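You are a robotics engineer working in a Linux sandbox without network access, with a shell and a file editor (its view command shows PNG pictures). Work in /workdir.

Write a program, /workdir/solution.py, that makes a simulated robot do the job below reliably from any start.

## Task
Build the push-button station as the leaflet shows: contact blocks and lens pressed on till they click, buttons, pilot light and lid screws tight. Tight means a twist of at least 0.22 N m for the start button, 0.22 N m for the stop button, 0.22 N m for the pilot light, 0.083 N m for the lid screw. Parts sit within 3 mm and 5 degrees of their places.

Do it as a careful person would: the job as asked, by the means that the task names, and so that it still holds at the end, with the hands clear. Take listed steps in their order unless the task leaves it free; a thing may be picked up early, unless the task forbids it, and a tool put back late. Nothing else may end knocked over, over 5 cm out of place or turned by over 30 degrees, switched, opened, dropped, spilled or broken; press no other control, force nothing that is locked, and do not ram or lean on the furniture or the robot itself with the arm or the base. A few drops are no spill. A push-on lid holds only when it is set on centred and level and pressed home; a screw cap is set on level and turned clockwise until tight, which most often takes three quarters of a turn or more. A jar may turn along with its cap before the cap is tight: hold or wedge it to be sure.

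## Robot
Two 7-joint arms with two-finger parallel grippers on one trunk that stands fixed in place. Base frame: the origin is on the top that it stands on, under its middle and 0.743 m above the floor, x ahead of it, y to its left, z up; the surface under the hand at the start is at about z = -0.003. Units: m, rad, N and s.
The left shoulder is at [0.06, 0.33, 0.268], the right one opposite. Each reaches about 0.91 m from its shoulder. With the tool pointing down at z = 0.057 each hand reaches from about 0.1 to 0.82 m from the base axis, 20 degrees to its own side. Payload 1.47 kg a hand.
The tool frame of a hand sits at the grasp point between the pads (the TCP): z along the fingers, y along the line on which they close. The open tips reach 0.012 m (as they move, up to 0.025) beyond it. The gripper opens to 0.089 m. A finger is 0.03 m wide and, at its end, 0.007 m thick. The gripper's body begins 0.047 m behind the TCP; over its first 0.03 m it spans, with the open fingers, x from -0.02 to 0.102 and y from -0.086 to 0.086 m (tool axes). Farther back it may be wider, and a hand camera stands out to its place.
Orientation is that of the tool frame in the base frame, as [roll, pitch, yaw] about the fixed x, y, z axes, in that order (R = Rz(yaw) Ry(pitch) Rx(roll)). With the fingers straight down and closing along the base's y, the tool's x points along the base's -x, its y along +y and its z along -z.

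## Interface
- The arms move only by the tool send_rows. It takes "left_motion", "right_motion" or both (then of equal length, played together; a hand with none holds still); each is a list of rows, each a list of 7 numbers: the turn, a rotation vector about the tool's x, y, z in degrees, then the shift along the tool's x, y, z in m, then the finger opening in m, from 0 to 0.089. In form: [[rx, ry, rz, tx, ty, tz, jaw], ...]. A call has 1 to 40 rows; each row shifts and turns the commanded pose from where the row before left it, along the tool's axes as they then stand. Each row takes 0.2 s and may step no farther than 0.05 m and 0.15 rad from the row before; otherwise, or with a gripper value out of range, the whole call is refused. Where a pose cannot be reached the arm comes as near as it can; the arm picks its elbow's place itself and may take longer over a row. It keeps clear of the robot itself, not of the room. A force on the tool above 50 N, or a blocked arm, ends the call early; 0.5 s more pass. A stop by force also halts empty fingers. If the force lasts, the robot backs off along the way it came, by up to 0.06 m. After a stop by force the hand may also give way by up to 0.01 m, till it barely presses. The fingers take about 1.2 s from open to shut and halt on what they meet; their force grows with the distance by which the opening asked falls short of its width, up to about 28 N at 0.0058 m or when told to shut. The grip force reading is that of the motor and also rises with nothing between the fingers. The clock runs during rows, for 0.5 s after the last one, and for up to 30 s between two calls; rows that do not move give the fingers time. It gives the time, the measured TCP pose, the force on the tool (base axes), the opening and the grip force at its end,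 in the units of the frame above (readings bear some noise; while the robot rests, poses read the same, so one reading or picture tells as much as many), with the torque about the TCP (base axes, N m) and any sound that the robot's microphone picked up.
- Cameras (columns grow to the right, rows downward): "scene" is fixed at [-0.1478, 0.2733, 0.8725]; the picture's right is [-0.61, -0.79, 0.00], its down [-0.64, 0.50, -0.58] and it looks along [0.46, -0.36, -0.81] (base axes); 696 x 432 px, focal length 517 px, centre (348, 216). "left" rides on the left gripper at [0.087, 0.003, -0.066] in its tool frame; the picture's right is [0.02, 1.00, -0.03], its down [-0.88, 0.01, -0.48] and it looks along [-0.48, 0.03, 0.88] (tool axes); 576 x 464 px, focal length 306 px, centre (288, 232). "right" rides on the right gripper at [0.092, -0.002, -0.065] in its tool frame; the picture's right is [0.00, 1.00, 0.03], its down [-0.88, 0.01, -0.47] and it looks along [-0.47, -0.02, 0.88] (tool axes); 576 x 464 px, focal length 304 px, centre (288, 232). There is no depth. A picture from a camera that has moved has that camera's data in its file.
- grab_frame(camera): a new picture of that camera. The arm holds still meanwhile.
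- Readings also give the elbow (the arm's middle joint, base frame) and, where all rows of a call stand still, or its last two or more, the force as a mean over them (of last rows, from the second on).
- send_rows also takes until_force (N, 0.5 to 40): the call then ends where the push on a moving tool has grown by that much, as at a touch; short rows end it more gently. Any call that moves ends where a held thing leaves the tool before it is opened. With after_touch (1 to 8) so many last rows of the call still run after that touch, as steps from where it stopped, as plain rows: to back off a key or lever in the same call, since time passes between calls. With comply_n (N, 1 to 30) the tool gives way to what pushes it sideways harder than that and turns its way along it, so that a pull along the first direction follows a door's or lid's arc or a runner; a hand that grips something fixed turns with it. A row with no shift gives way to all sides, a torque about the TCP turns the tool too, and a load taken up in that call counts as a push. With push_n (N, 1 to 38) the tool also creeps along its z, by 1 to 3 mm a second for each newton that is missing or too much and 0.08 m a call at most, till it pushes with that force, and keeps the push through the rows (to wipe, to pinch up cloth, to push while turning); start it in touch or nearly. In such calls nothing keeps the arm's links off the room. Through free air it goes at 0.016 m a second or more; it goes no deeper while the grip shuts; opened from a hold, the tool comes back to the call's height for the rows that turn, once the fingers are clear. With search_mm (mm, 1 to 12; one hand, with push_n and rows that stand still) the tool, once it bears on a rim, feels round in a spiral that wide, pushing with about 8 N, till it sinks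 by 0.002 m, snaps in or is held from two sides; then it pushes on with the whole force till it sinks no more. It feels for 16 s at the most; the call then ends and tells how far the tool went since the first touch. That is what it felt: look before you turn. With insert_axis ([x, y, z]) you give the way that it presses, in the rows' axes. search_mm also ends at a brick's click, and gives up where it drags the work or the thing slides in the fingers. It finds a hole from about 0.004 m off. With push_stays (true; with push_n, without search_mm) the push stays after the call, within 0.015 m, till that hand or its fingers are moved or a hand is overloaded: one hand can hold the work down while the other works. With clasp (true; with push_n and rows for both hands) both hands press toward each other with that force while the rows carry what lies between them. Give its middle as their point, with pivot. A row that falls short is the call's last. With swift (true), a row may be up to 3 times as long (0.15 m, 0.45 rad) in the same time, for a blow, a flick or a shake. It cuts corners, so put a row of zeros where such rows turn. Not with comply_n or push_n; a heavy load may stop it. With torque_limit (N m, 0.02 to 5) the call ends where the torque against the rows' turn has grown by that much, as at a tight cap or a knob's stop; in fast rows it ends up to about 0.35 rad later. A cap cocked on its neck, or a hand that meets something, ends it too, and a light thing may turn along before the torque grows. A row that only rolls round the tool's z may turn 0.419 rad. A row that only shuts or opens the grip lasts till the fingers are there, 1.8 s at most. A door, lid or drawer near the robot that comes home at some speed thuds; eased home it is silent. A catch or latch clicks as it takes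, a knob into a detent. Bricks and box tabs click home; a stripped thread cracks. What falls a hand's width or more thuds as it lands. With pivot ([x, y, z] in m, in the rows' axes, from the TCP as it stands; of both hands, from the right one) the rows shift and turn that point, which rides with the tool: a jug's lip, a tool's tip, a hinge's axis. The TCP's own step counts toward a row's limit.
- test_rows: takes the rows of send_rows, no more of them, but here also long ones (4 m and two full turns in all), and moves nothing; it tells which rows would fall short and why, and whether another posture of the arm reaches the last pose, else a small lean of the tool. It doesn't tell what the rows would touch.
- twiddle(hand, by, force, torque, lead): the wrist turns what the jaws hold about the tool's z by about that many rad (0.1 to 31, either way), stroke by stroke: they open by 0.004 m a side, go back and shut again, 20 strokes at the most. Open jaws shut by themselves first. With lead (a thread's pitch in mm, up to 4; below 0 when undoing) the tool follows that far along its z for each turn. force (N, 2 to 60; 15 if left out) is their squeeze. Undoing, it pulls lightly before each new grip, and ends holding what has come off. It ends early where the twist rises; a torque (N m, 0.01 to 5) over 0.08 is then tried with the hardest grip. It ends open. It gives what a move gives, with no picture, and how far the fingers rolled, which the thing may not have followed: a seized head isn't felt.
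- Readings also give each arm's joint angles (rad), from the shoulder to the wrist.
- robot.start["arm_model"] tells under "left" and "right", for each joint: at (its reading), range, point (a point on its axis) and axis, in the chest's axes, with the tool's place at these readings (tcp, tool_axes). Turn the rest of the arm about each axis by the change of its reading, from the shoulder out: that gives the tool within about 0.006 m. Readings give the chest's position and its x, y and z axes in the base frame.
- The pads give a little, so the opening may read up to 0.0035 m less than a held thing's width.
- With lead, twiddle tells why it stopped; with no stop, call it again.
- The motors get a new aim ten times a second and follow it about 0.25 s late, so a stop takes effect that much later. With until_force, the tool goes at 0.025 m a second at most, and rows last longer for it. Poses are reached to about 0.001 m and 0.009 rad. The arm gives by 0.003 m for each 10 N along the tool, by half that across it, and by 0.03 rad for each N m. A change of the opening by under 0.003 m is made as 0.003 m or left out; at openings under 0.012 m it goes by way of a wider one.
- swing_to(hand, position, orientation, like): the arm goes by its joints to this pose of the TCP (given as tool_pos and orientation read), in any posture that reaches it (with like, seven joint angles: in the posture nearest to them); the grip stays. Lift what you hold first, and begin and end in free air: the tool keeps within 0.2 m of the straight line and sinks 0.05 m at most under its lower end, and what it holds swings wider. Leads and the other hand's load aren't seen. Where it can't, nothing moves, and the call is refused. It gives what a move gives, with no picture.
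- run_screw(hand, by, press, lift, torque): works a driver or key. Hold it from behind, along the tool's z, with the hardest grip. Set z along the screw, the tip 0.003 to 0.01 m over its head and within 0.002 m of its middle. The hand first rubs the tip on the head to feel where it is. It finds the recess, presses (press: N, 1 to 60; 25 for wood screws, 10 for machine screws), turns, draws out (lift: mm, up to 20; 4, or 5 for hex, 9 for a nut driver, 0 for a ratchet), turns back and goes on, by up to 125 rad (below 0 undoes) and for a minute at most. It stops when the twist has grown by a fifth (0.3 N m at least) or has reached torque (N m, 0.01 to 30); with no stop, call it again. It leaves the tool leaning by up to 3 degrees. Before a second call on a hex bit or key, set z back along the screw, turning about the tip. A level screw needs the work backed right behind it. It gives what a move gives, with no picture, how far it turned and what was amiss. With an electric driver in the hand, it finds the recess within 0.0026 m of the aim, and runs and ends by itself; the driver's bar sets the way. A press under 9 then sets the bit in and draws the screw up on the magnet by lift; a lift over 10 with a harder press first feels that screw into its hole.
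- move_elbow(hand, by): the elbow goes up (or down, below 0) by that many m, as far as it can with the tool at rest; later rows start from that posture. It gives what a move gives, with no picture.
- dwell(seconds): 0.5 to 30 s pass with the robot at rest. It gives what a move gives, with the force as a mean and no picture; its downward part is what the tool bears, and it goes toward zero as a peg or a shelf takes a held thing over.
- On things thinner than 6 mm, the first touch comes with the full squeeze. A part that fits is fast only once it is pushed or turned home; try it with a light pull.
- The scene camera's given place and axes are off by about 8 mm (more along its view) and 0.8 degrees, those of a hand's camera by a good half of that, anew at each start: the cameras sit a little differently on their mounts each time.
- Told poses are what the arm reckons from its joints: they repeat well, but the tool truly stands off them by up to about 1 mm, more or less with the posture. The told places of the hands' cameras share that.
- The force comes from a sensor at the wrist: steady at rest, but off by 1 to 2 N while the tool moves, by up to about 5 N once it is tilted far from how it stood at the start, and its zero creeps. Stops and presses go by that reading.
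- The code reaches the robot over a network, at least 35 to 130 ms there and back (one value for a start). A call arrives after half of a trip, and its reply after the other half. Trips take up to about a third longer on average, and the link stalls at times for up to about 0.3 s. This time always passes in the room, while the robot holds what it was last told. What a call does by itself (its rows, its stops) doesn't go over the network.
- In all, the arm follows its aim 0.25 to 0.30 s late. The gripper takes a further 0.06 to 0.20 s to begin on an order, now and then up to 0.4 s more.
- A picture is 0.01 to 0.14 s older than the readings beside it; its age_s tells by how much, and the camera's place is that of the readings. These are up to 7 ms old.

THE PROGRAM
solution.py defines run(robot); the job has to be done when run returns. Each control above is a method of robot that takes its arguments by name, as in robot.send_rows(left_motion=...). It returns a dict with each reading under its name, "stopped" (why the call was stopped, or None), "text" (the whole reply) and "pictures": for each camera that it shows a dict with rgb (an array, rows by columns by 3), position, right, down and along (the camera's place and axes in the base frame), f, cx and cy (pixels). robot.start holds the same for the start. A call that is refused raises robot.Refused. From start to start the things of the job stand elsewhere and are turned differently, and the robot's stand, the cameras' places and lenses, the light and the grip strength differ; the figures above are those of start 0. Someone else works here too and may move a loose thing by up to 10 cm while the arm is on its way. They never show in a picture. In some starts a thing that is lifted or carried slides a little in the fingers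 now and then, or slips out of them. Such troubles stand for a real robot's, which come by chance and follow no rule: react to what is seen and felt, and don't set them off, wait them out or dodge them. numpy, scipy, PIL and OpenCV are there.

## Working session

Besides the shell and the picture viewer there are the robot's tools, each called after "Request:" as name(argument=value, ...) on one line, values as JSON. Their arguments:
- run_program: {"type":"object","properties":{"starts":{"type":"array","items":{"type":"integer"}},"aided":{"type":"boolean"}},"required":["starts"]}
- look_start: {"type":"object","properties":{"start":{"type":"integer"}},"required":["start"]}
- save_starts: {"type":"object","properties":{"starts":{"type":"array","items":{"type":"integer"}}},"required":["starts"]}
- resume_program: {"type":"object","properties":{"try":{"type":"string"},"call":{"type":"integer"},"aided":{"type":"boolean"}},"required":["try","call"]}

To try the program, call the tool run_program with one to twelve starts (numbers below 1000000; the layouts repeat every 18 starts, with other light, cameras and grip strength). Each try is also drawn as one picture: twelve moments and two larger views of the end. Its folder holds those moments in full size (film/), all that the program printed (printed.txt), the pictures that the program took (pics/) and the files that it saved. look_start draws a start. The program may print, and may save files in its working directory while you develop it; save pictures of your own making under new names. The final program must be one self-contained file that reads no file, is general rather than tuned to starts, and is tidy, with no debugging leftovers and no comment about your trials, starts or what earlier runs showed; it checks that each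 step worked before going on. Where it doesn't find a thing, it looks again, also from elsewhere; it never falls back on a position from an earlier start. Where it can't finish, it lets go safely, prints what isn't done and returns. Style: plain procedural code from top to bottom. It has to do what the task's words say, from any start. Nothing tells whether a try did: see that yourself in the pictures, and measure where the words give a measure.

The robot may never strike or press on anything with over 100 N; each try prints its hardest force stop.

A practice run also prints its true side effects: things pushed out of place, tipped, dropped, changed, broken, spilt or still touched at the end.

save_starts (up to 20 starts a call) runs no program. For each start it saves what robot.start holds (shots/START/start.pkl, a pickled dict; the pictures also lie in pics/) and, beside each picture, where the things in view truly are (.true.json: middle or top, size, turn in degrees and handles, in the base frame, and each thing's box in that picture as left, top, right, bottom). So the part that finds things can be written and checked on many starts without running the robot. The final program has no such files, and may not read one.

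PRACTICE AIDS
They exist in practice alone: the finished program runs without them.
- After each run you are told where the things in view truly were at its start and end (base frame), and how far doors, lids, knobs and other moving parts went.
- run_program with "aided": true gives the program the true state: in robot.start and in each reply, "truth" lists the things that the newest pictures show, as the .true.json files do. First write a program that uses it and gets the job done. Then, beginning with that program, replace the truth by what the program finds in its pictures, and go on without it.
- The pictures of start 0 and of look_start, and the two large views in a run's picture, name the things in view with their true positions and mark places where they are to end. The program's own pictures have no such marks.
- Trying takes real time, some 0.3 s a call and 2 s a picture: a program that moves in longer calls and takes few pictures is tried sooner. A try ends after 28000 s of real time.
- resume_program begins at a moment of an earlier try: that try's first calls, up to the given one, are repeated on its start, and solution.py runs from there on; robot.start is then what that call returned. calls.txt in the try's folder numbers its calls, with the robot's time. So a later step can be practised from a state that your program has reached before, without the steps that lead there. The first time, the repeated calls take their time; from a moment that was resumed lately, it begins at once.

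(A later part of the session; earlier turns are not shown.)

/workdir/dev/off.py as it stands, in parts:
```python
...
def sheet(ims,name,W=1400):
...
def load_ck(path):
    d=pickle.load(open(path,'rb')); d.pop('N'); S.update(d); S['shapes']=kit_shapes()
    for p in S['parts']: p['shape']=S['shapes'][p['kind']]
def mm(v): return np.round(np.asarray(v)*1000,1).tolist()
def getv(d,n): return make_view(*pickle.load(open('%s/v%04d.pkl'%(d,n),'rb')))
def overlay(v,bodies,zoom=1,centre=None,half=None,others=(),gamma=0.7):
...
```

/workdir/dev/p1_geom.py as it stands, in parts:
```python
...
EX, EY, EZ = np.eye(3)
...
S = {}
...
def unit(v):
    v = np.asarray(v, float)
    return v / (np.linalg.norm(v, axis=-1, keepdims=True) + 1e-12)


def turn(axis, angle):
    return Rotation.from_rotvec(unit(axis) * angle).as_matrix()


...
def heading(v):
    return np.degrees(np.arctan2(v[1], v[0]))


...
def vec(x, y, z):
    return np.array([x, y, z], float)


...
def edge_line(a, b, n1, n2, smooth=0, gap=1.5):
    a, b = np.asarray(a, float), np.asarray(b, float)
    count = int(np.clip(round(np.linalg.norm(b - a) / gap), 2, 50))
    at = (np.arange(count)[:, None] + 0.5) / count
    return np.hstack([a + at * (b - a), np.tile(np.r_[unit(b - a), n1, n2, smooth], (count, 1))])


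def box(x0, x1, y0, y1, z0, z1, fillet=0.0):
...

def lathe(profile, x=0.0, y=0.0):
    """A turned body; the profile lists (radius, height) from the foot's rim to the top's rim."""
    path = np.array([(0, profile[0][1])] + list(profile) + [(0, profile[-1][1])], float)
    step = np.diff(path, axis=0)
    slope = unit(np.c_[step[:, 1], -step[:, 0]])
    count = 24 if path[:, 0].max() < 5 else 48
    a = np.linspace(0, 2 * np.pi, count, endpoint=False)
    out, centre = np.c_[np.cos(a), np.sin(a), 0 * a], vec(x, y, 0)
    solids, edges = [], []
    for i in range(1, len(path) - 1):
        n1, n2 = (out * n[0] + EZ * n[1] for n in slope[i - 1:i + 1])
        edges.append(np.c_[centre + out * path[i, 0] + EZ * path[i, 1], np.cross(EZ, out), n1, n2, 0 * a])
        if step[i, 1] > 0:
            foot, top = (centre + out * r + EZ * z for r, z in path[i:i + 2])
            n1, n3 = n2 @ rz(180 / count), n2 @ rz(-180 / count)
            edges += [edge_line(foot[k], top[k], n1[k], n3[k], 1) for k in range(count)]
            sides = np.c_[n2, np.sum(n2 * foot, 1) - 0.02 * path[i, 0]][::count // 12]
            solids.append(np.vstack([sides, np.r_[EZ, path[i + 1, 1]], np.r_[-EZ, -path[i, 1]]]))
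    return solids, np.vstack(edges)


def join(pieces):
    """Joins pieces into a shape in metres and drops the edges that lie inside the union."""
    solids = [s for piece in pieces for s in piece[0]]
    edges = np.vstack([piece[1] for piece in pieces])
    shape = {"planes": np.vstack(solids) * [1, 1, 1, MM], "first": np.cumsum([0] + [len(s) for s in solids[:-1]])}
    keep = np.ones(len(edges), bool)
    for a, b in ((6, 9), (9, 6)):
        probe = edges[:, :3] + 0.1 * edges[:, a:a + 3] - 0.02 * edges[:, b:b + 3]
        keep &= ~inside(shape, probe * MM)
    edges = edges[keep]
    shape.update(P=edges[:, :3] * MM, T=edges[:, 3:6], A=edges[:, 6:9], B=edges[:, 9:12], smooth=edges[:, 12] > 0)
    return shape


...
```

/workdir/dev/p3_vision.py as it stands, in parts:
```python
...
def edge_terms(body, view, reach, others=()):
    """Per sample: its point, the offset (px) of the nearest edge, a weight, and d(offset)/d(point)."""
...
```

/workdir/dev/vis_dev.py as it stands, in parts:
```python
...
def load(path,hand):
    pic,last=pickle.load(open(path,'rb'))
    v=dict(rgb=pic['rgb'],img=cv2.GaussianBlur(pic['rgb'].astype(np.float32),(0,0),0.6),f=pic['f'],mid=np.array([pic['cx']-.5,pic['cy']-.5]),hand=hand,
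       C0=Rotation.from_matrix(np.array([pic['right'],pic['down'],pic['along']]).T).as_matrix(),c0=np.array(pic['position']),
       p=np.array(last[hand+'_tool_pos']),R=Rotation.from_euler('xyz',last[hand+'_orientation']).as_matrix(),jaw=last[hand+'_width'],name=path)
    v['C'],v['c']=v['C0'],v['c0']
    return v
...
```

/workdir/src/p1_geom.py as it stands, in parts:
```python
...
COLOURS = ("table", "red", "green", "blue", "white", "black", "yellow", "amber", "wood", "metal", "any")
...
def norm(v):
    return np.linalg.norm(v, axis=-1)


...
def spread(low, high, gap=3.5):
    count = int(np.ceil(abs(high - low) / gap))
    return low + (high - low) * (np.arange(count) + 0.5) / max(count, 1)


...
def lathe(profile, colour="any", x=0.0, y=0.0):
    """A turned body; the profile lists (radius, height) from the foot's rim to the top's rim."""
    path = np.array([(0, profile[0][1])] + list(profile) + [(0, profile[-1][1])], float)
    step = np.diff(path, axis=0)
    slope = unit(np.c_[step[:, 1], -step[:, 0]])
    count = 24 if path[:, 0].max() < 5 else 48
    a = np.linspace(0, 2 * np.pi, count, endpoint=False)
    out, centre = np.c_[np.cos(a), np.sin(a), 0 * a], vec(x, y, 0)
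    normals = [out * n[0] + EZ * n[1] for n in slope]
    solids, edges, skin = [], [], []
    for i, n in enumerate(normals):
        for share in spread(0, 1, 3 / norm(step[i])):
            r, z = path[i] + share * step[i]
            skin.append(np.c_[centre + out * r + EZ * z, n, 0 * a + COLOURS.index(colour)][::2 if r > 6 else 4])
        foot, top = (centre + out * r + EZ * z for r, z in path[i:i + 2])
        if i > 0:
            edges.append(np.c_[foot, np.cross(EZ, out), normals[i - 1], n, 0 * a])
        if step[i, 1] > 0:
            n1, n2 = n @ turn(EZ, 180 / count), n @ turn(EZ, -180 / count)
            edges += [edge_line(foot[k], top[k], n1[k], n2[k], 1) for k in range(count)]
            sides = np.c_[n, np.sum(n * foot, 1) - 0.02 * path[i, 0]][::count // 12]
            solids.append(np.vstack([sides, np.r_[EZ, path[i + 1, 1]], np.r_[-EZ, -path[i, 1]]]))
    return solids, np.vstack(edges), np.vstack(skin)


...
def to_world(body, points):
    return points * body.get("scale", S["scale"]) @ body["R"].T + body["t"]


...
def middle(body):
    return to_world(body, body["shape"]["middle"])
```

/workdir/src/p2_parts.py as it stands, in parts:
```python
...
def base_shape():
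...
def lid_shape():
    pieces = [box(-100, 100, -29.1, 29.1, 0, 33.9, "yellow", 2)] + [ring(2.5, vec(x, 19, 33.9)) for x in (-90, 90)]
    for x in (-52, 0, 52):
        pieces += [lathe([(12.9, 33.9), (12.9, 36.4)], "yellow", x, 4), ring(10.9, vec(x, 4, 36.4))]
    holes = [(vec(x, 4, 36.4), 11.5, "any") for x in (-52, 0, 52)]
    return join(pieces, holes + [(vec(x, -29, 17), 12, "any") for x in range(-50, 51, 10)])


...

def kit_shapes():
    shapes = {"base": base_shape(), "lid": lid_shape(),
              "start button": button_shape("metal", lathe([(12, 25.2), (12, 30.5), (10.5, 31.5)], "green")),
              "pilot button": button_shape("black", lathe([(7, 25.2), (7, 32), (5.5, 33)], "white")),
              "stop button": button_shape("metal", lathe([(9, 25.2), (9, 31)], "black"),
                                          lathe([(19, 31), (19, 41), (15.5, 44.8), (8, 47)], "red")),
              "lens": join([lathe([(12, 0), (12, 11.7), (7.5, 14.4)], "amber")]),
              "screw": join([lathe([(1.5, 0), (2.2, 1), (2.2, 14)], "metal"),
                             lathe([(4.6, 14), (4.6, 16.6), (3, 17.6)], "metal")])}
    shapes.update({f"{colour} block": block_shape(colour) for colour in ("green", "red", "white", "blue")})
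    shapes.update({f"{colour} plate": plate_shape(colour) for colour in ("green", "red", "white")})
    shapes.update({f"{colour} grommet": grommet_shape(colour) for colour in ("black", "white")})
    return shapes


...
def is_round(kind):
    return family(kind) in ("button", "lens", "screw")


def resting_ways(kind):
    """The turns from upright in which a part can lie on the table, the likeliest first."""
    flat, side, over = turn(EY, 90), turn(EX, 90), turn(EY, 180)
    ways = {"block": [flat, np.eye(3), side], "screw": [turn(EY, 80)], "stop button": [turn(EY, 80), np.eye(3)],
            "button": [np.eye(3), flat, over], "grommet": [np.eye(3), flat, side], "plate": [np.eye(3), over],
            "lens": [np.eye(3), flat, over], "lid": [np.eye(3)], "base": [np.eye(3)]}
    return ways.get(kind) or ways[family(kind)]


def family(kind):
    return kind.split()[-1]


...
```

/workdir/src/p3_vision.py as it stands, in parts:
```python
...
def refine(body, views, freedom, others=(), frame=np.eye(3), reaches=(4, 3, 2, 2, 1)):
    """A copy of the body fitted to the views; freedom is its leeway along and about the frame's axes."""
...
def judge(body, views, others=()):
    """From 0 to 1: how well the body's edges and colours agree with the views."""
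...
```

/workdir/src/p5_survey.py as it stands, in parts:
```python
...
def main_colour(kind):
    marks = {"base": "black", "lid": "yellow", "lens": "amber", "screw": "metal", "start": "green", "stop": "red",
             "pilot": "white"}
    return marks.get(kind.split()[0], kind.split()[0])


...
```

```bash
cd /workdir && cat dev/e7.py dev/e8.py dev/off.py dev/vw.py dev/t9.py dev/e3.py; ls runs; du -sh runs; df -h . | tail -1; ls shots/0 shots/0/pics; cat shots/0/pics/*scene*.true.json | head -c 3000
```

```text
def run(robot):
    restore(robot,'/workdir/runs/016_start0/ck_lid.pkl')
    P=S['parts']
    part=P[12]
    hand,yaw=over(part,52,4,58,(0,),0.9,100,61); snap(hand)
    probe(hand,part,52,4,[62,61,60,59,58,57,56],yaw,6); snap(hand)
    finish(hand,part,(52,4,58,yaw))
    checkpoint('plate')
    part=P[14]
    hand,yaw=over(part,52,4,48.7,range(0,360,30),14.5,100,61); snap(hand)
    probe(hand,part,52,4,[62,60,58,56,54,52,50,48],yaw,5); snap(hand)
    checkpoint('button')
def run(robot):
    restore(robot,'/workdir/runs/026_start0/ck_screw.pkl'); hand='right'
    c=vec(0.408,-0.561,0.15)
    for az in range(0,360,60):
        view_from(hand,c,0.2,(-28,-15,0),(az,az+15,az-15))
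    for az in (0,-45,-90):
        travel(hand,vec(0.408,-0.561,0.26),pointing_down(az)); snap(hand)
    checkpoint('sd')
import pickle,glob,os,sys,time
for f in ('p1_geom','p2_parts','p3_vision','p4_motion','p5_survey'):
    exec(compile(open('/workdir/src/%s.py'%f).read(),f,'exec'))
class Rb: pass
def load_run(d,start=None):
    r=Rb(); r.start=pickle.load(open(start or d+'/start.pkl','rb')); begin(r)
    vs=[]
    for f in sorted(glob.glob(d+'/v*.pkl')):
        v=make_view(*pickle.load(open(f,'rb'))); v['name']=f[-8:-4]
        t=f[:-9]+'t'+f[-8:]
        if os.path.exists(t): v['truth']=pickle.load(open(t,'rb'))
        vs.append(v)
    return vs
RUNS={0:'/workdir/runs/007_start0',**{k:'/workdir/runs/009_start%d'%k for k in (1,2,3,4,5,6,7,11,12,13,14,17)}}
def sheet(ims,name,W=1400):
    rows=[[]]
    for im in ims:
        im=im[:,:W]
        if im.ndim==2: im=np.dstack([im]*3)
        if sum(i.shape[1] for i in rows[-1])+im.shape[1]>W: rows.append([])
        rows[-1].append(im)
    out=[]
    for r in rows:
        H=max(i.shape[0] for i in r); r=np.hstack([cv2.copyMakeBorder(i,0,H-i.shape[0],0,0,0) for i in r]); out.append(cv2.copyMakeBorder(r,0,0,0,W-r.shape[1],0))
    cv2.imwrite('/workdir/v/'+name+'.png',np.vstack(out)[:,:,::-1])
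def load_ck(path):
    d=pickle.load(open(path,'rb')); d.pop('N'); S.update(d); S['shapes']=kit_shapes()
    for p in S['parts']: p['shape']=S['shapes'][p['kind']]
def mm(v): return np.round(np.asarray(v)*1000,1).tolist()
def getv(d,n): return make_view(*pickle.load(open('%s/v%04d.pkl'%(d,n),'rb')))
def overlay(v,bodies,zoom=1,centre=None,half=None,others=(),gamma=0.7):
    im=(255*(v['rgb']/255.)**gamma).astype(np.uint8)
    x0=y0=0
    if centre is not None:
        c=project(v,np.array(centre)); x0,y0=int(np.clip(c[0]-half,0,576-2*half)),int(np.clip(c[1]-half,0,464-2*half)); im=im[y0:y0+2*half,x0:x0+2*half]
    im=cv2.resize(im,None,fx=zoom,fy=zoom,interpolation=cv2.INTER_CUBIC)
    for b in bodies:
        _,px,_=edge_samples(b,v,[o for o in others if o is not b])
        for u in (px-[x0,y0]+0.5)*zoom-0.5:
            u=np.round(u).astype(int)
            if 0<=u[0]<im.shape[1] and 0<=u[1]<im.shape[0]: im[u[1],u[0]]=(0,255,255)
    return im
# vw.py run cols scale crop n n n
import sys,pickle,cv2,numpy as np
d='/workdir/runs/'+sys.argv[1]; cols=int(sys.argv[2]); sc=float(sys.argv[3]); crop=sys.argv[4]
ims=[]
for n in sys.argv[5:]:
    im=np.array(pickle.load(open('%s/v%04d.pkl'%(d,int(n)),'rb'))[0]['rgb'],np.uint8)[:,:,::-1]
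    im=(255*(im/255.)**0.7).astype(np.uint8)
    if crop!='-':
        x0,y0,x1,y1=map(int,crop.split(',')); im=im[y0:y1,x0:x1]
    im=cv2.resize(im,None,fx=sc,fy=sc,interpolation=cv2.INTER_CUBIC if sc>1 else cv2.INTER_AREA); cv2.putText(im,n,(3,14),0,0.5,(0,255,255),1); ims.append(im)
while len(ims)%cols: ims.append(ims[0]*0)
cv2.imwrite('/workdir/v/a.png',np.vstack([np.hstack(ims[i:i+cols]) for i in range(0,len(ims),cols)]))
exec(open('/workdir/dev/off.py').read())
load_ck('runs/030_start0/ck_sd.pkl'); vs=[getv('runs/030_start0',n) for n in (215,219,223,227,231,235)]
sh=join([lathe([(0.8,0),(3,6),(3,90)],'any'),lathe([(8,90),(10.5,93),(10.5,105)],'red'),lathe([(10.5,105),(14,125),(14.5,140),(13.5,160),(14.5,178)],'black'),lathe([(14.5,178),(14.5,188),(11.5,195),(5,199)],'red')])
b=dict(kind='driver',shape=sh,R=np.eye(3),t=vec(0.408,-0.561,0.004),scale=1.0)
b=refine(b,vs,(0.01,0.01,0.01,0.2,0.2,0.001),reaches=(14,12,10,8,6,6,4,4,3,2)); print(mm(b['t']),b['R'][:,2],judge(b,vs))
ims=[]
for v in vs[:3]:
    ax=b['R'][:,2]; u=unit(np.cross(ax,v['c']-b['t'])); X,Z=np.meshgrid(np.arange(-30,30,0.2),np.arange(215,50,-0.2))
    im=sample(v['rgb'],project(v,b['t']+(X[...,None]*u+Z[...,None]*ax)*MM),cv2.INTER_CUBIC).copy()
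    im[25::50,::3]=255; im[::3,::50]=255
    for z in range(60,215,20): cv2.putText(im,str(z),(0,int((215-z)*5)),0,0.4,(255,255,0),1)
    ims.append(im)
ims.append(np.vstack([overlay(v,[b],2,middle(b)+0.03*EZ,100) for v in (vs[1],vs[4])]))
sheet(ims,'a',1300)

def run(robot):
    begin(robot)
    pickle.dump(robot.start,open('start.pkl','wb'))
    t=time.process_time()
    survey()
    log('cpu',time.process_time()-t)
    show_parts(); checkpoint('survey')
002_start1
003_start0
004_start0
005_start0
006_start14
006_start4
007_start0
008_start0
009_start1
009_start11
009_start12
009_start13
009_start14
009_start17
009_start2
009_start3
009_start4
009_start5
009_start6
009_start7
010_start0
010_start11
011_start0
012_start0
013_start0
014_start0
015_start0
016_start0
017_start0
018_start0
019_start0
020_start0
021_start0
022_start0
023_start0
024_start0
025_start0
026_start0
027_start0
028_start0
029_start0
030_start0
768M	runs
/dev/vda        252G  2.2G   79G   3% /
shots/0:
pics
start.pkl

shots/0/pics:
000_left.json
000_left.png
000_left.true.json
000_right.json
000_right.png
000_right.true.json
000_scene.json
000_scene.png
000_scene.true.json
{"time_s": 0.0, "things": [{"name": "button box base", "centre": [0.339, -0.104, 0.024], "size": [0.195, 0.057, 0.054], "yaw": -98.0, "tilt": 0, "foot_top_z": [-0.003, 0.051], "box": [292, 181, 388, 252]}, {"name": "cable grommet", "centre": [0.334, 0.081, 0.006], "size": [0.014, 0.023, 0.017], "yaw": -97.0, "tilt": 0, "foot_top_z": [-0.003, 0.015], "box": [261, 262, 273, 278]}, {"name": "blanking grommet", "centre": [0.457, -0.252, 0.006], "size": [0.014, 0.023, 0.017], "yaw": -76.0, "tilt": 0, "foot_top_z": [-0.003, 0.015], "box": [354, 148, 366, 160]}, {"name": "button box lid", "centre": [0.373, 0.236, 0.015], "size": [0.195,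 0.057, 0.036], "yaw": -158.0, "tilt": 0, "foot_top_z": [-0.003, 0.033], "box": [186, 279, 237, 338]}, {"name": "green legend plate", "centre": [0.515, -0.371, -0.001], "size": [0.035, 0.047, 0.004], "yaw": 177.0, "tilt": 0, "foot_top_z": [-0.003, 0.001], "box": [371, 111, 395, 128]}, {"name": "red legend plate", "centre": [0.384, -0.471, -0.001], "size": [0.035, 0.047, 0.004], "yaw": -113.0, "tilt": 0, "foot_top_z": [-0.003, 0.001], "box": [440, 123, 461, 140]}, {"name": "white legend plate", "centre": [0.262, -0.249, -0.001], "size": [0.035, 0.047, 0.004], "yaw": -119.0, "tilt": 0, "foot_top_z": [-0.003, 0.001], "box": [406, 200, 427, 221]}, {"name": "green contact block", "centre": [0.375, -0.3, 0.003], "size": [0.011, 0.035, 0.036], "yaw": 163.0, "tilt": 90, "foot_top_z": [-0.003, 0.009], "box": [390, 159, 410, 176]}, {"name": "green contact block", "centre": [0.223, 0.121, 0.003], "size": [0.011, 0.035, 0.036], "yaw": 79.0, "tilt": 90, "foot_top_z": [-0.003, 0.009], "box": [270, 311, 294, 337]}, {"name": "red contact block", "centre": [0.477, 0.1, 0.003], "size": [0.011, 0.035, 0.036], "yaw": 89.0, "tilt": 90, "foot_top_z": [-0.003, 0.009], "box": [209, 217, 232, 239]}, {"name": "red contact block", "centre": [0.445, -0.141, 0.003], "size": [0.011, 0.035, 0.036], "yaw": 160.0, "tilt": 90, "foot_top_z": [-0.003, 0.009], "box": [315, 173, 334, 190]}, {"name": "white contact block", "centre": [0.186, 0.012, 0.003], "size": [0.011, 0.035, 0.036], "yaw": 127.0, "tilt": 90, "foot_top_z": [-0.003, 0.009], "box": [330, 295, 353, 317]}, {"name": "blue contact block", "centre": [0.429, -0.046, 0.003], "size": [0.011, 0.035, 0.036], "yaw": -178.0, "tilt": 90, "foot_top_z": [-0.003, 0.009], "box": [282, 197, 305, 218]}, {"name": "start button", "centre": [0.209, -0.556, 0.013],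 "size": [0.03, 0.03, 0.031], "yaw": -30.0, "tilt": 0, "foot_top_z": [-0.003, 0.028]}, {"name": "stop button", "centre": [0.431, -0.365, 0.014], "size": [0.037, 0.037, 0.047], "yaw": -80.0, "tilt": 80, "foot_top_z": [-0.009, 0.037], "box": [394, 128, 414, 146]}, {"name": "pilot light", "centre": [0.159, -0.406, 0.013], "size": [0.03, 0.03, 0.032], "yaw": 155.0, "tilt": 0, "foot_top_z": [-0.003, 0.03], "box": [497, 192, 513, 209]}]}
```

View /workdir/start0/pics/000_scene.png

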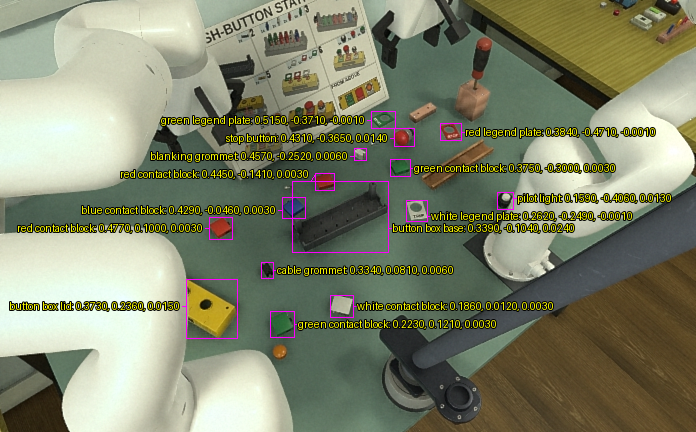

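```bash
cd /workdir && python - <<'E'
import json,glob,pickle,collections
seen=collections.defaultdict(dict)
for f in glob.glob('shots/*/pics/*.true.json'):
    k=int(f.split('/')[1])
    for t in json.load(open(f))['things']: seen[t['name']][k]=t
for f in glob.glob('runs/009*/t*.pkl')+glob.glob('runs/007*/t*.pkl'):
    k=int(f.split('/')[1].split('start')[1])
    for t in pickle.load(open(f,'rb')): seen[t['name']][k]=t
for n in seen:
    print(n,len(seen[n]))
    if 'driver' in n or 'wood' in n or 'stand' in n:
        for k,t in sorted(seen[n].items()): print('  ',k,t['centre'],t['size'],t['yaw'],t['tilt'],t['foot_top_z'],seen['button box base'][k]['size'])
E
```

```text
button box base 18
cable grommet 18
blanking grommet 18
button box lid 18
green legend plate 18
red legend plate 18
white legend plate 18
green contact block 17
red contact block 18
white contact block 18
blue contact block 18
start button 18
stop button 18
pilot light 18
amber lens 10
lid screw 2
```

```bash
cd /workdir && export OMP_NUM_THREADS=1 OPENBLAS_NUM_THREADS=1; ls runs/030_start0; python dev/vw.py 030_start0 3 0.75 - 215 219 223 227 231 235
```

```text
calls.txt
ck_sd.pkl
film
film.png
log.txt
pics
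printed.txt
solution.py
v0215.pkl
v0219.pkl
v0223.pkl
v0227.pkl
v0231.pkl
v0235.pkl
```

View /workdir/v/a.png

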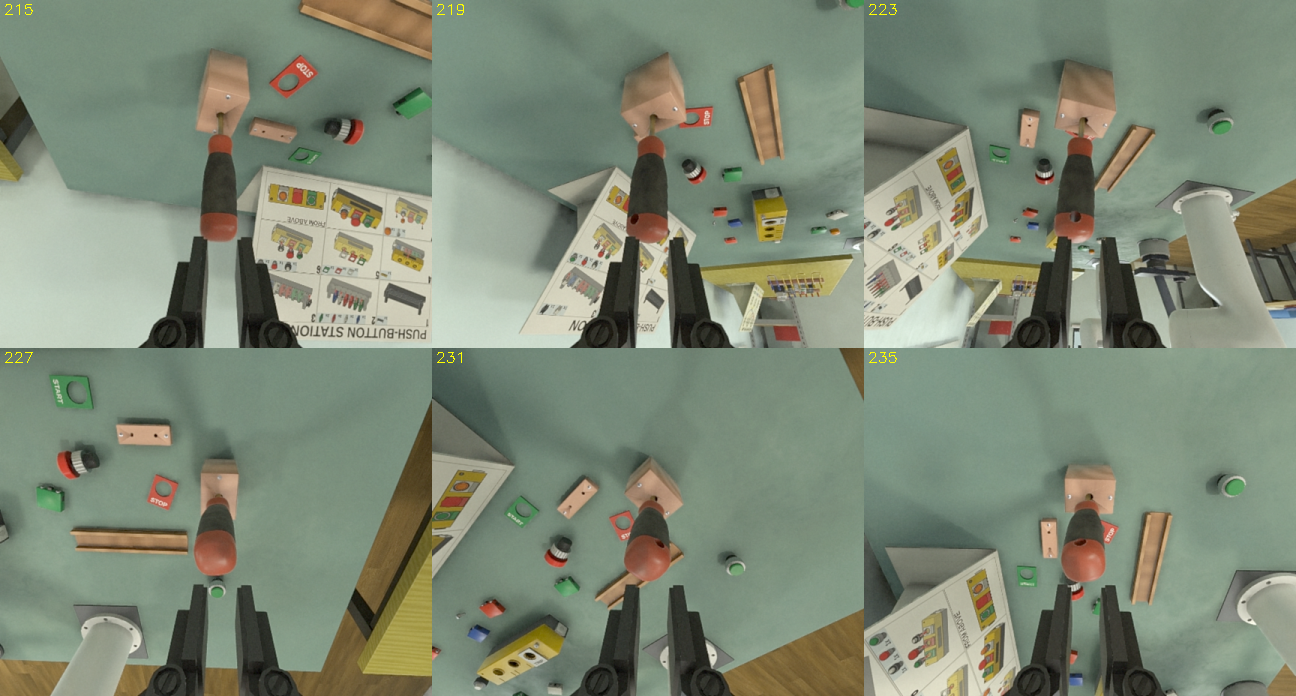

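```bash
cd /workdir && export OMP_NUM_THREADS=1 OPENBLAS_NUM_THREADS=1; python - <<'E'
import cv2,numpy as np
ims=[]
for k in range(18):
    im=cv2.imread('shots/%d/pics/000_scene.png'%k)[0:260,300:640]
    im=(255*(im/255.)**0.7).astype(np.uint8); im=cv2.resize(im,None,fx=0.75,fy=0.75,interpolation=cv2.INTER_AREA)
    cv2.putText(im,str(k),(3,14),0,0.5,(0,255,255),1); ims.append(im)
cv2.imwrite('v/a.png',np.vstack([np.hstack(ims[i:i+6]) for i in range(0,18,6)]))
E
cat runs/030_start0/printed.txt | head -30
```

```text
(no output)
```

View /workdir/v/a.png

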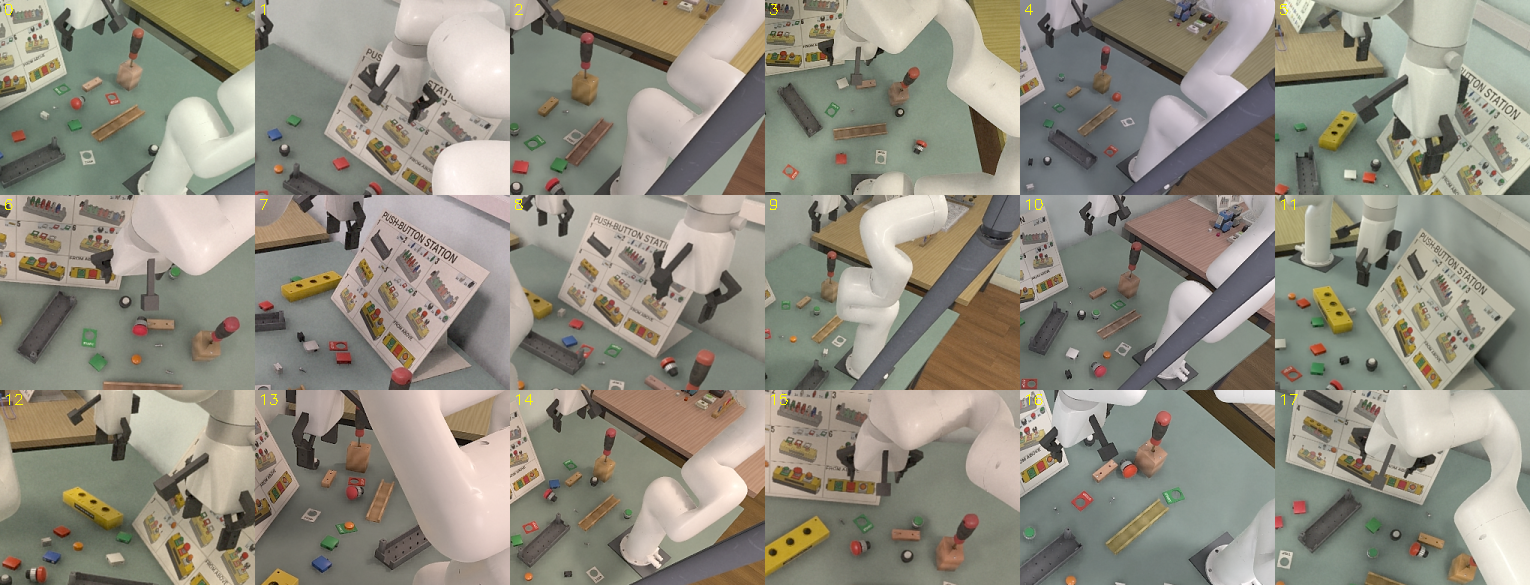

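```bash
cd /workdir && export OMP_NUM_THREADS=1 OPENBLAS_NUM_THREADS=1; python - <<'E'
import re
p='src/p1_geom.py'; s=open(p).read()
s=s.replace("edges.append(np.c_[foot, np.cross(EZ, out), normals[i - 1], n, 0 * a])","edges.append(np.c_[foot, np.cross(EZ, out), normals[i - 1], n, 0 * a + (slope[i - 1] @ slope[i] > 0.9)])")
open(p,'w').write(s)
p='src/p2_parts.py'; s=open(p).read()
s=s.replace('''def kit_shapes():
    shapes = {"base": base_shape(), "lid": lid_shape(),''','''def driver_shape():
    return join([lathe([(0.6, 0), (2.8, 5), (2.8, 93)]), lathe([(7, 93), (11, 97), (12, 104), (11.5, 116)], "red"),
                 lathe([(11.5, 116), (15.2, 140), (15.2, 179)], "black"),
                 lathe([(15.2, 179), (14.8, 188), (13, 193), (9.5, 197), (4, 199)], "red")])


def kit_shapes():
    shapes = {"base": base_shape(), "lid": lid_shape(), "driver": driver_shape(),''')
s=s.replace('return family(kind) in ("button", "lens", "screw")','return family(kind) in ("button", "lens", "screw", "driver")')
s=s.replace('''"lens": [np.eye(3), flat, over], "lid": [np.eye(3)], "base": [np.eye(3)]}
    return ways.get(kind) or ways[family(kind)]''','''"lens": [np.eye(3), flat, over]}
    return ways.get(kind) or ways.get(family(kind), [np.eye(3)])''')
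open(p,'w').write(s)
p='src/p5_survey.py'; s=open(p).read()
s=s.replace('''"pilot": "white"}''','''"pilot": "white", "driver": "red"}''')
open(p,'w').write(s)
E
cat > dev/t9.py <<'E'
exec(open('/workdir/dev/off.py').read())
load_ck('runs/030_start0/ck_sd.pkl'); vs=[getv('runs/030_start0',n) for n in (215,219,223,227,231,235)]
for sc in (0.97,1.0,1.03):
  for sub in (vs,vs[:3],vs[3:]):
    b=dict(kind='driver',shape=S['shapes']['driver'],R=np.eye(3),t=vec(0.408,-0.561,0.004),scale=sc)
    b=refine(b,sub,(0.01,0.01,0.01,0.2,0.2,0.001),reaches=(14,10,8,6,4,3,2,2)); print(sc,mm(b['t']),mm(to_world(b,vec(0,0,.199))),b['R'][:,2].round(3),judge(b,vs))
b['scale']=1.0;b=refine(b,vs,(0.01,0.01,0.01,0.2,0.2,0.001),reaches=(14,10,8,6,4,3,2,2))
sheet([overlay(v,[b],2,middle(b)+0.03*EZ,105) for v in vs],'a',1260)
E
python dev/t9.py
```

```text
0.97 [408.3, -560.3, 3.2] [407.5, -556.6, 196.2] [-0.004  0.019  1.   ] 0.13792529678941706
0.97 [405.9, -561.3, 2.7] [409.2, -554.3, 195.6] [0.017 0.036 0.999] 0.16518061003027712
0.97 [409.4, -560.9, 3.9] [407.6, -557.4, 196.9] [-0.01   0.018  1.   ] 0.1395388396842656
1.0 [405.7, -560.6, 4.8] [408.5, -555.0, 203.7] [0.014 0.028 0.999] 0.2480379787605493
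1.0 [405.1, -562.2, 4.1] [408.6, -554.1, 202.9] [0.018 0.041 0.999] 0.2551908623315726
1.0 [406.6, -560.6, 6.0] [408.7, -555.8, 204.9] [0.011 0.024 1.   ] 0.229221276810172
1.03 [403.0, -558.1, 1.8] [409.9, -555.9, 206.6] [0.033 0.011 0.999] 0.30126596698813224
1.03 [404.6, -557.0, 3.1] [408.8, -556.5, 208.1] [0.02  0.002 1.   ] 0.26117835299224024
1.03 [404.7, -559.9, 0.5] [409.4, -555.5, 205.4] [0.023 0.022 1.   ] 0.24932779941635788
```

View /workdir/v/a.png

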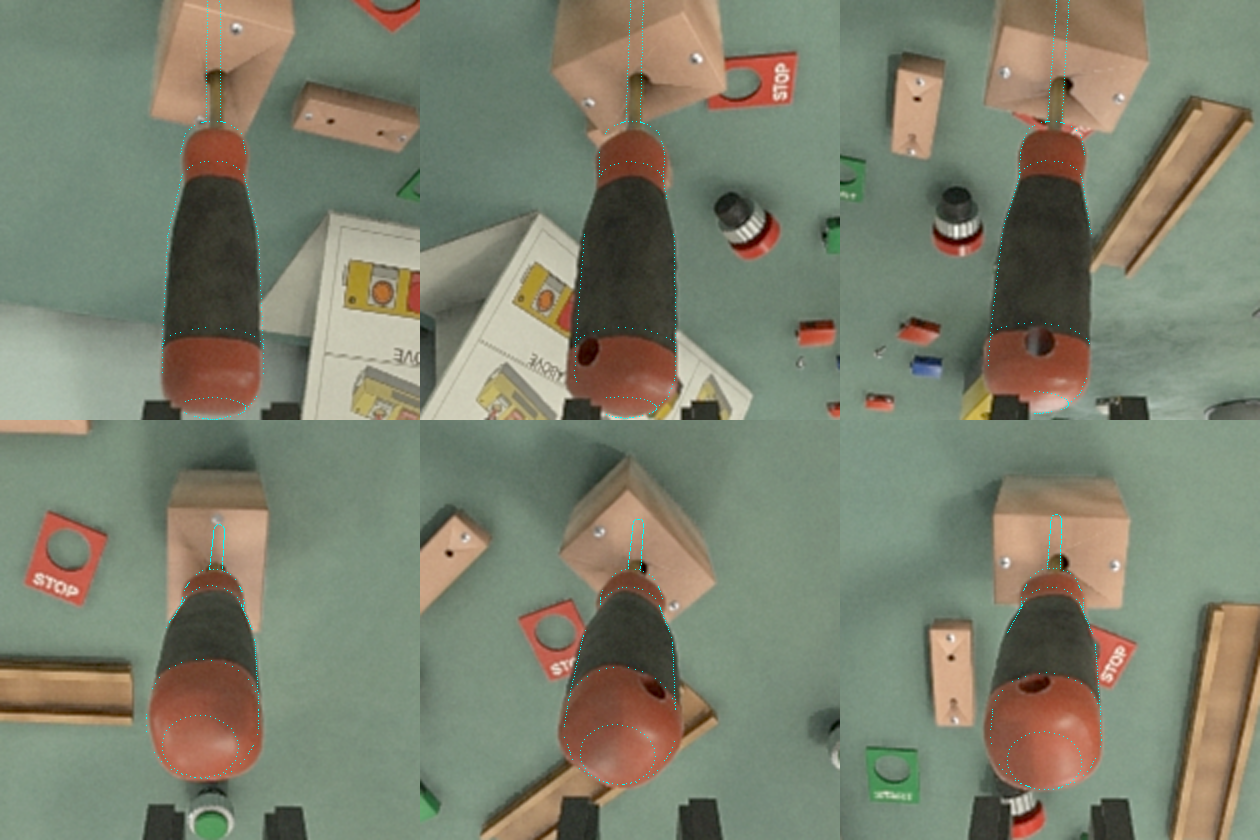

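```bash
cd /workdir && export OMP_NUM_THREADS=1 OPENBLAS_NUM_THREADS=1; python - <<'E'
p='src/p1_geom.py'; s=open(p).read()
old=s[s.index('def lathe('):s.index('def join(')]
new='''def lathe(profile, colour="any", x=0.0, y=0.0, squareness=0.0):
    """A turned body; the profile lists (radius, height) from the foot's rim to the top's rim."""
    path = np.array([(0, profile[0][1])] + list(profile) + [(0, profile[-1][1])], float)
    step = np.diff(path, axis=0)
    slope = unit(np.c_[step[:, 1], -step[:, 0]])
    count = 24 if path[:, 0].max() < 5 else 48
    a = np.linspace(0, 2 * np.pi, count, endpoint=False)
    out, centre = np.c_[np.cos(a), np.sin(a), 0 * a] * (1 - squareness * np.cos(4 * a))[:, None], vec(x, y, 0)
    along = unit(np.roll(out, -1, axis=0) - np.roll(out, 1, axis=0))
    normals = [np.cross(along, EZ) * n[0] + EZ * n[1] for n in slope]
    solids, edges, skin = [], [], []
    for i, n in enumerate(normals):
        for share in spread(0, 1, 3 / norm(step[i])):
            r, z = path[i] + share * step[i]
            skin.append(np.c_[centre + out * r + EZ * z, n, 0 * a + COLOURS.index(colour)][::2 if r > 6 else 4])
        foot, top = (centre + out * r + EZ * z for r, z in path[i:i + 2])
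        if i > 0:
            rounded = squareness > 0 and step[i - 1, 1] * step[i, 1] > 0
            edges.append(np.c_[foot, along, normals[i - 1], n, 0 * a + rounded])
        if step[i, 1] > 0:
            n1, n2 = n @ turn(EZ, 180 / count), n @ turn(EZ, -180 / count)
            edges += [edge_line(foot[k], top[k], n1[k], n2[k], 1) for k in range(count)]
            sides = np.c_[n, np.sum(n * foot, 1) - 0.02 * path[i, 0]][::count // 12]
            solids.append(np.vstack([sides, np.r_[EZ, path[i + 1, 1]], np.r_[-EZ, -path[i, 1]]]))
    return solids, np.vstack(edges), np.vstack(skin)


'''
open(p,'w').write(s.replace(old,new))
E
cat > dev/t9.py <<'E'
exec(open('/workdir/dev/off.py').read())
load_ck('runs/030_start0/ck_sd.pkl'); vs=[getv('runs/030_start0',n) for n in (215,219,223,227,231,235)]
x=dict(k=.055,rs=2.8,z0=97,r1=10.8,z1=101,r2=11.6,z2=108,r3=11.3,z3=121,r4=14.6,z4=140,r4b=15.3,z4b=155,r5=15.2,z5=181,r6=14.5,z6=189,r7=12,z7=195,r8=7,z8=198.3)
def shape(x):
    g=type('g',(),x); k=dict(squareness=g.k)
    return join([lathe([(0.6,0),(g.rs,5),(g.rs,g.z0)]),lathe([(7,g.z0),(g.r1,g.z1),(g.r2,g.z2),(g.r3,g.z3)],'red',**k),lathe([(g.r3,g.z3),(g.r4,g.z4),(g.r4b,g.z4b),(g.r5,g.z5)],'black',**k),lathe([(g.r5,g.z5),(g.r6,g.z6),(g.r7,g.z7),(g.r8,g.z8),(0.5,199.5)],'red',**k)])
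st=dict(shape=join([box(-15,15,-15,15,-9,66)]),R=np.eye(3),t=vec(.406,-.561,.003),scale=1)
def fit(b,r=(4,3,2,2)):
    b=refine(b,vs,(0.01,0.01,0.01,0.2,0.2,0.5),[st],reaches=r); return b,np.mean([edge_terms(b,v,3,[st])[2].mean() for v in vs])
res=[fit(dict(kind='driver',shape=shape(x),R=turn(EZ,y),t=vec(0.406,-0.561,0.004),scale=1.),(10,6,4,3,2,2)) for y in range(0,90,15)]
print([round(r[1],2) for r in res]); b,m=max(res,key=lambda r:r[1])
for d in (1,1,.5,.5):
    for n in x:
        for sg in (1,-1):
            while True:
                y={**x,n:x[n]+sg*d*(.01 if n=='k' else .3 if n[0]=='r' else 1.)}
                if y['z8']>199.3: break
                b2,m2=fit({**b,'shape':shape(y)},(3,2))
                if m2>m+5e-4: x,b,m=y,b2,m2
                else: break
    print(m,{k:round(v,3) for k,v in x.items()},mm(b['t']),mm(to_world(b,vec(0,0,.199))),b['R'][:,2].round(3),heading(b['R'][:,0]),flush=True)
sheet([overlay(v,[b],2,middle(b)+0.03*EZ,105,[st]) for v in vs],'a',1260)
E
time python dev/t9.py
```

```text
[np.float64(0.34), np.float64(0.39), np.float64(0.31), np.float64(0.27), np.float64(0.25), np.float64(0.23)]
0.5381736601202086 {'k': 0.055, 'rs': 3.1, 'z0': 96.0, 'r1': 11.7, 'z1': 101, 'r2': 13.1, 'z2': 107.0, 'r3': 11.9, 'z3': 121, 'r4': 14.3, 'z4': 139.0, 'r4b': 15.6, 'z4b': 155, 'r5': 15.5, 'z5': 182.0, 'r6': 15.1, 'z6': 190.0, 'r7': 12, 'z7': 195, 'r8': 7, 'z8': 197.3} [404.0, -555.9, 5.0] [408.7, -556.2, 204.0] [ 0.024 -0.002  1.   ] 10.155406793563598
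0.5396049890097775 {'k': 0.055, 'rs': 2.8, 'z0': 96.0, 'r1': 11.7, 'z1': 101, 'r2': 13.1, 'z2': 107.0, 'r3': 11.9, 'z3': 121, 'r4': 14.3, 'z4': 139.0, 'r4b': 15.6, 'z4b': 155, 'r5': 15.5, 'z5': 182.0, 'r6': 15.1, 'z6': 190.0, 'r7': 12, 'z7': 195, 'r8': 7, 'z8': 197.3} [404.0, -555.7, 5.0] [408.8, -556.2, 204.0] [ 0.024 -0.002  1.   ] 10.25983122644004
0.5474703699196474 {'k': 0.06, 'rs': 2.8, 'z0': 96.0, 'r1': 11.7, 'z1': 101, 'r2': 13.1, 'z2': 107.0, 'r3': 11.9, 'z3': 121.5, 'r4': 14.3, 'z4': 139.0, 'r4b': 15.6, 'z4b': 155, 'r5': 15.5, 'z5': 181.5, 'r6': 15.1, 'z6': 190.0, 'r7': 12, 'z7': 195, 'r8': 7, 'z8': 197.3} [403.8, -556.0, 5.0] [408.8, -556.1, 204.0] [ 0.025 -0.001  1.   ] 9.645088946748086
0.5481725558584266 {'k': 0.06, 'rs': 2.8, 'z0': 96.0, 'r1': 11.7, 'z1': 101, 'r2': 13.1, 'z2': 107.0, 'r3': 11.9, 'z3': 121.5, 'r4': 14.3, 'z4': 139.0, 'r4b': 15.6, 'z4b': 154.5, 'r5': 15.5, 'z5': 181.5, 'r6': 15.1, 'z6': 190.0, 'r7': 12, 'z7': 195, 'r8': 7, 'z8': 197.3} [403.8, -556.0, 5.0] [408.8, -556.1, 204.0] [ 0.025 -0.     1.   ] 9.5551738279817
real	0m12.988s
user	0m12.924s
sys	0m0.064s
```

View /workdir/v/a.png

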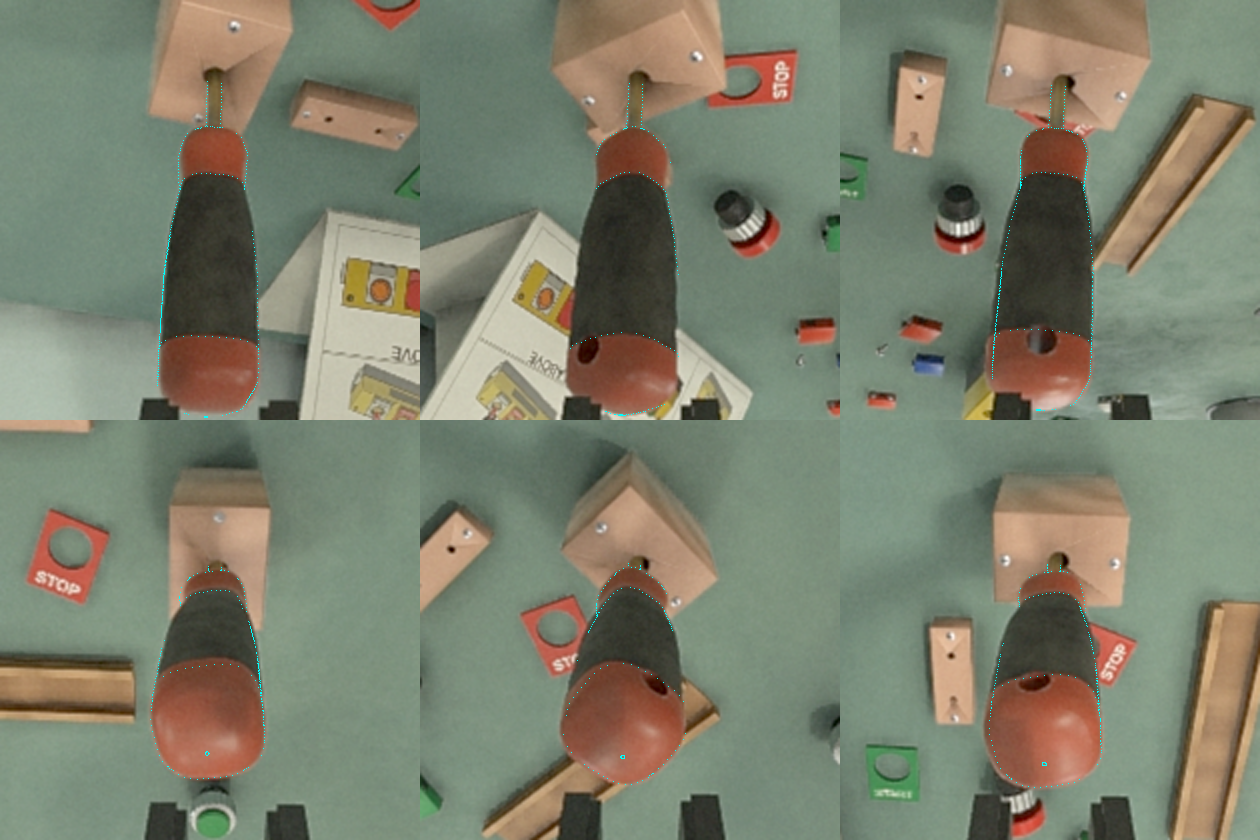

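```bash
cd /workdir && export OMP_NUM_THREADS=1 OPENBLAS_NUM_THREADS=1; python - <<'E'
p='src/p1_geom.py'; s=open(p).read()
s=s.replace("n1, n2 = n @ turn(EZ, 180 / count), n @ turn(EZ, -180 / count)","n1, n2 = (unit(n + np.roll(n, k, axis=0)) for k in (1, -1))")
s=s.replace('def lathe(profile, colour="any", x=0.0, y=0.0, squareness=0.0):','def lathe(profile, colour="any", x=0.0, y=0.0, square=0.0, oval=0.0):')
s=s.replace("    out, centre = np.c_[np.cos(a), np.sin(a), 0 * a] * (1 - squareness * np.cos(4 * a))[:, None], vec(x, y, 0)\n    along = unit(np.roll(out, -1, axis=0) - np.roll(out, 1, axis=0))",
"    out = np.c_[np.cos(a), np.sin(a), 0 * a] * (1 - square * np.cos(4 * a) + oval * np.cos(2 * a))[:, None]\n    centre, along = vec(x, y, 0), unit(np.roll(out, -1, axis=0) - np.roll(out, 1, axis=0))")
s=s.replace("rounded = squareness > 0","rounded = square > 0")
open(p,'w').write(s)
E
sed -i 's/x=dict(k=.055,/x=dict(k=.055,o=0.,/; s/k=dict(squareness=g.k)/k=dict(square=g.k,oval=g.o)/; s/.01 if n==.k. else/.01 if n in "ko" else/' dev/t9.py; python dev/t9.py | tail -2
```

```text
0.5153240611190238 {'k': 0.065, 'o': -0.02, 'rs': 2.8, 'z0': 96.0, 'r1': 11.85, 'z1': 101, 'r2': 11.3, 'z2': 108, 'r3': 11.6, 'z3': 121, 'r4': 14.6, 'z4': 138.0, 'r4b': 15.3, 'z4b': 157.5, 'r5': 15.2, 'z5': 181, 'r6': 14.95, 'z6': 189, 'r7': 12, 'z7': 195, 'r8': 7.3, 'z8': 199.3} [403.6, -555.9, 5.3] [408.7, -556.3, 204.2] [ 0.026 -0.002  1.   ] 5.523249904715576
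0.5192836452609404 {'k': 0.065, 'o': -0.02, 'rs': 2.8, 'z0': 95.5, 'r1': 11.85, 'z1': 101, 'r2': 11.45, 'z2': 108.5, 'r3': 11.6, 'z3': 121, 'r4': 14.6, 'z4': 138.0, 'r4b': 15.3, 'z4b': 157.5, 'r5': 15.2, 'z5': 181, 'r6': 14.95, 'z6': 189, 'r7': 12, 'z7': 195, 'r8': 7.3, 'z8': 199.3} [403.7, -555.8, 5.3] [408.7, -556.3, 204.2] [ 0.025 -0.003  1.   ] 5.536434333479331
```

View /workdir/v/a.png

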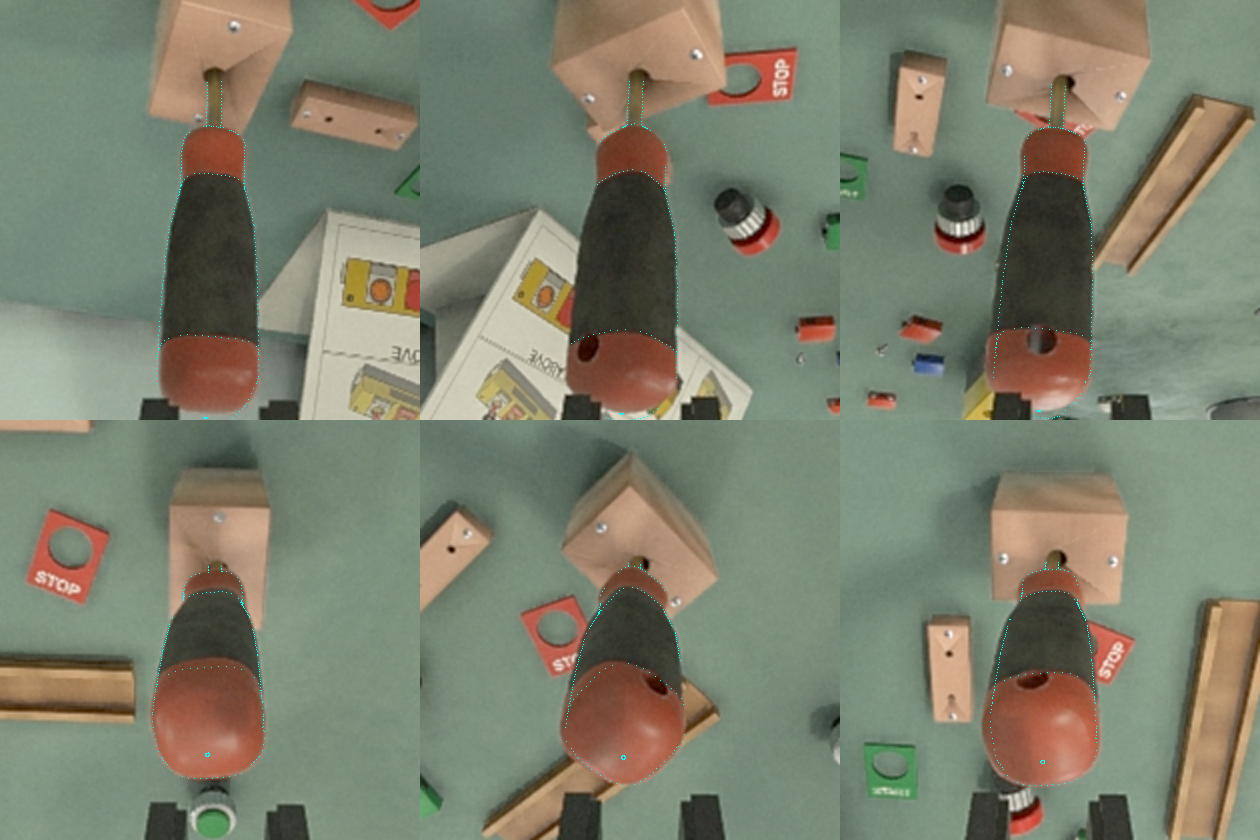

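```bash
cd /workdir && export OMP_NUM_THREADS=1 OPENBLAS_NUM_THREADS=1; sed -i 's/x=dict(k=.055,o=0.,.*/x=dict(k=.05,o=0.05,rs=2.8,z0=96,r1=11.5,z1=101,r2=12.3,z2=108,r3=12,z3=121,r4=15.2,z4=140,r4b=16.2,z4b=157,r5=16.2,z5=181,r6=15.6,z6=189,r7=13,z7=195,r8=7,z8=198.3)/' dev/t9.py; python dev/t9.py | tail -2
```

```text
0.6489232587783597 {'k': 0.04, 'o': 0.03, 'rs': 2.95, 'z0': 95.5, 'r1': 12.1, 'z1': 102.0, 'r2': 12.45, 'z2': 104.5, 'r3': 12, 'z3': 121, 'r4': 15.2, 'z4': 138.0, 'r4b': 15.9, 'z4b': 156.0, 'r5': 15.9, 'z5': 181, 'r6': 15.6, 'z6': 190.0, 'r7': 12.4, 'z7': 195, 'r8': 7, 'z8': 197.3} [402.8, -556.2, 5.4] [409.8, -556.1, 204.2] [0.035 0.    0.999] 6.475353398363956
0.6489232587783597 {'k': 0.04, 'o': 0.03, 'rs': 2.95, 'z0': 95.5, 'r1': 12.1, 'z1': 102.0, 'r2': 12.45, 'z2': 104.5, 'r3': 12, 'z3': 121, 'r4': 15.2, 'z4': 138.0, 'r4b': 15.9, 'z4b': 156.0, 'r5': 15.9, 'z5': 181, 'r6': 15.6, 'z6': 190.0, 'r7': 12.4, 'z7': 195, 'r8': 7, 'z8': 197.3} [402.8, -556.2, 5.4] [409.8, -556.1, 204.2] [0.035 0.    0.999] 6.475353398363956
```

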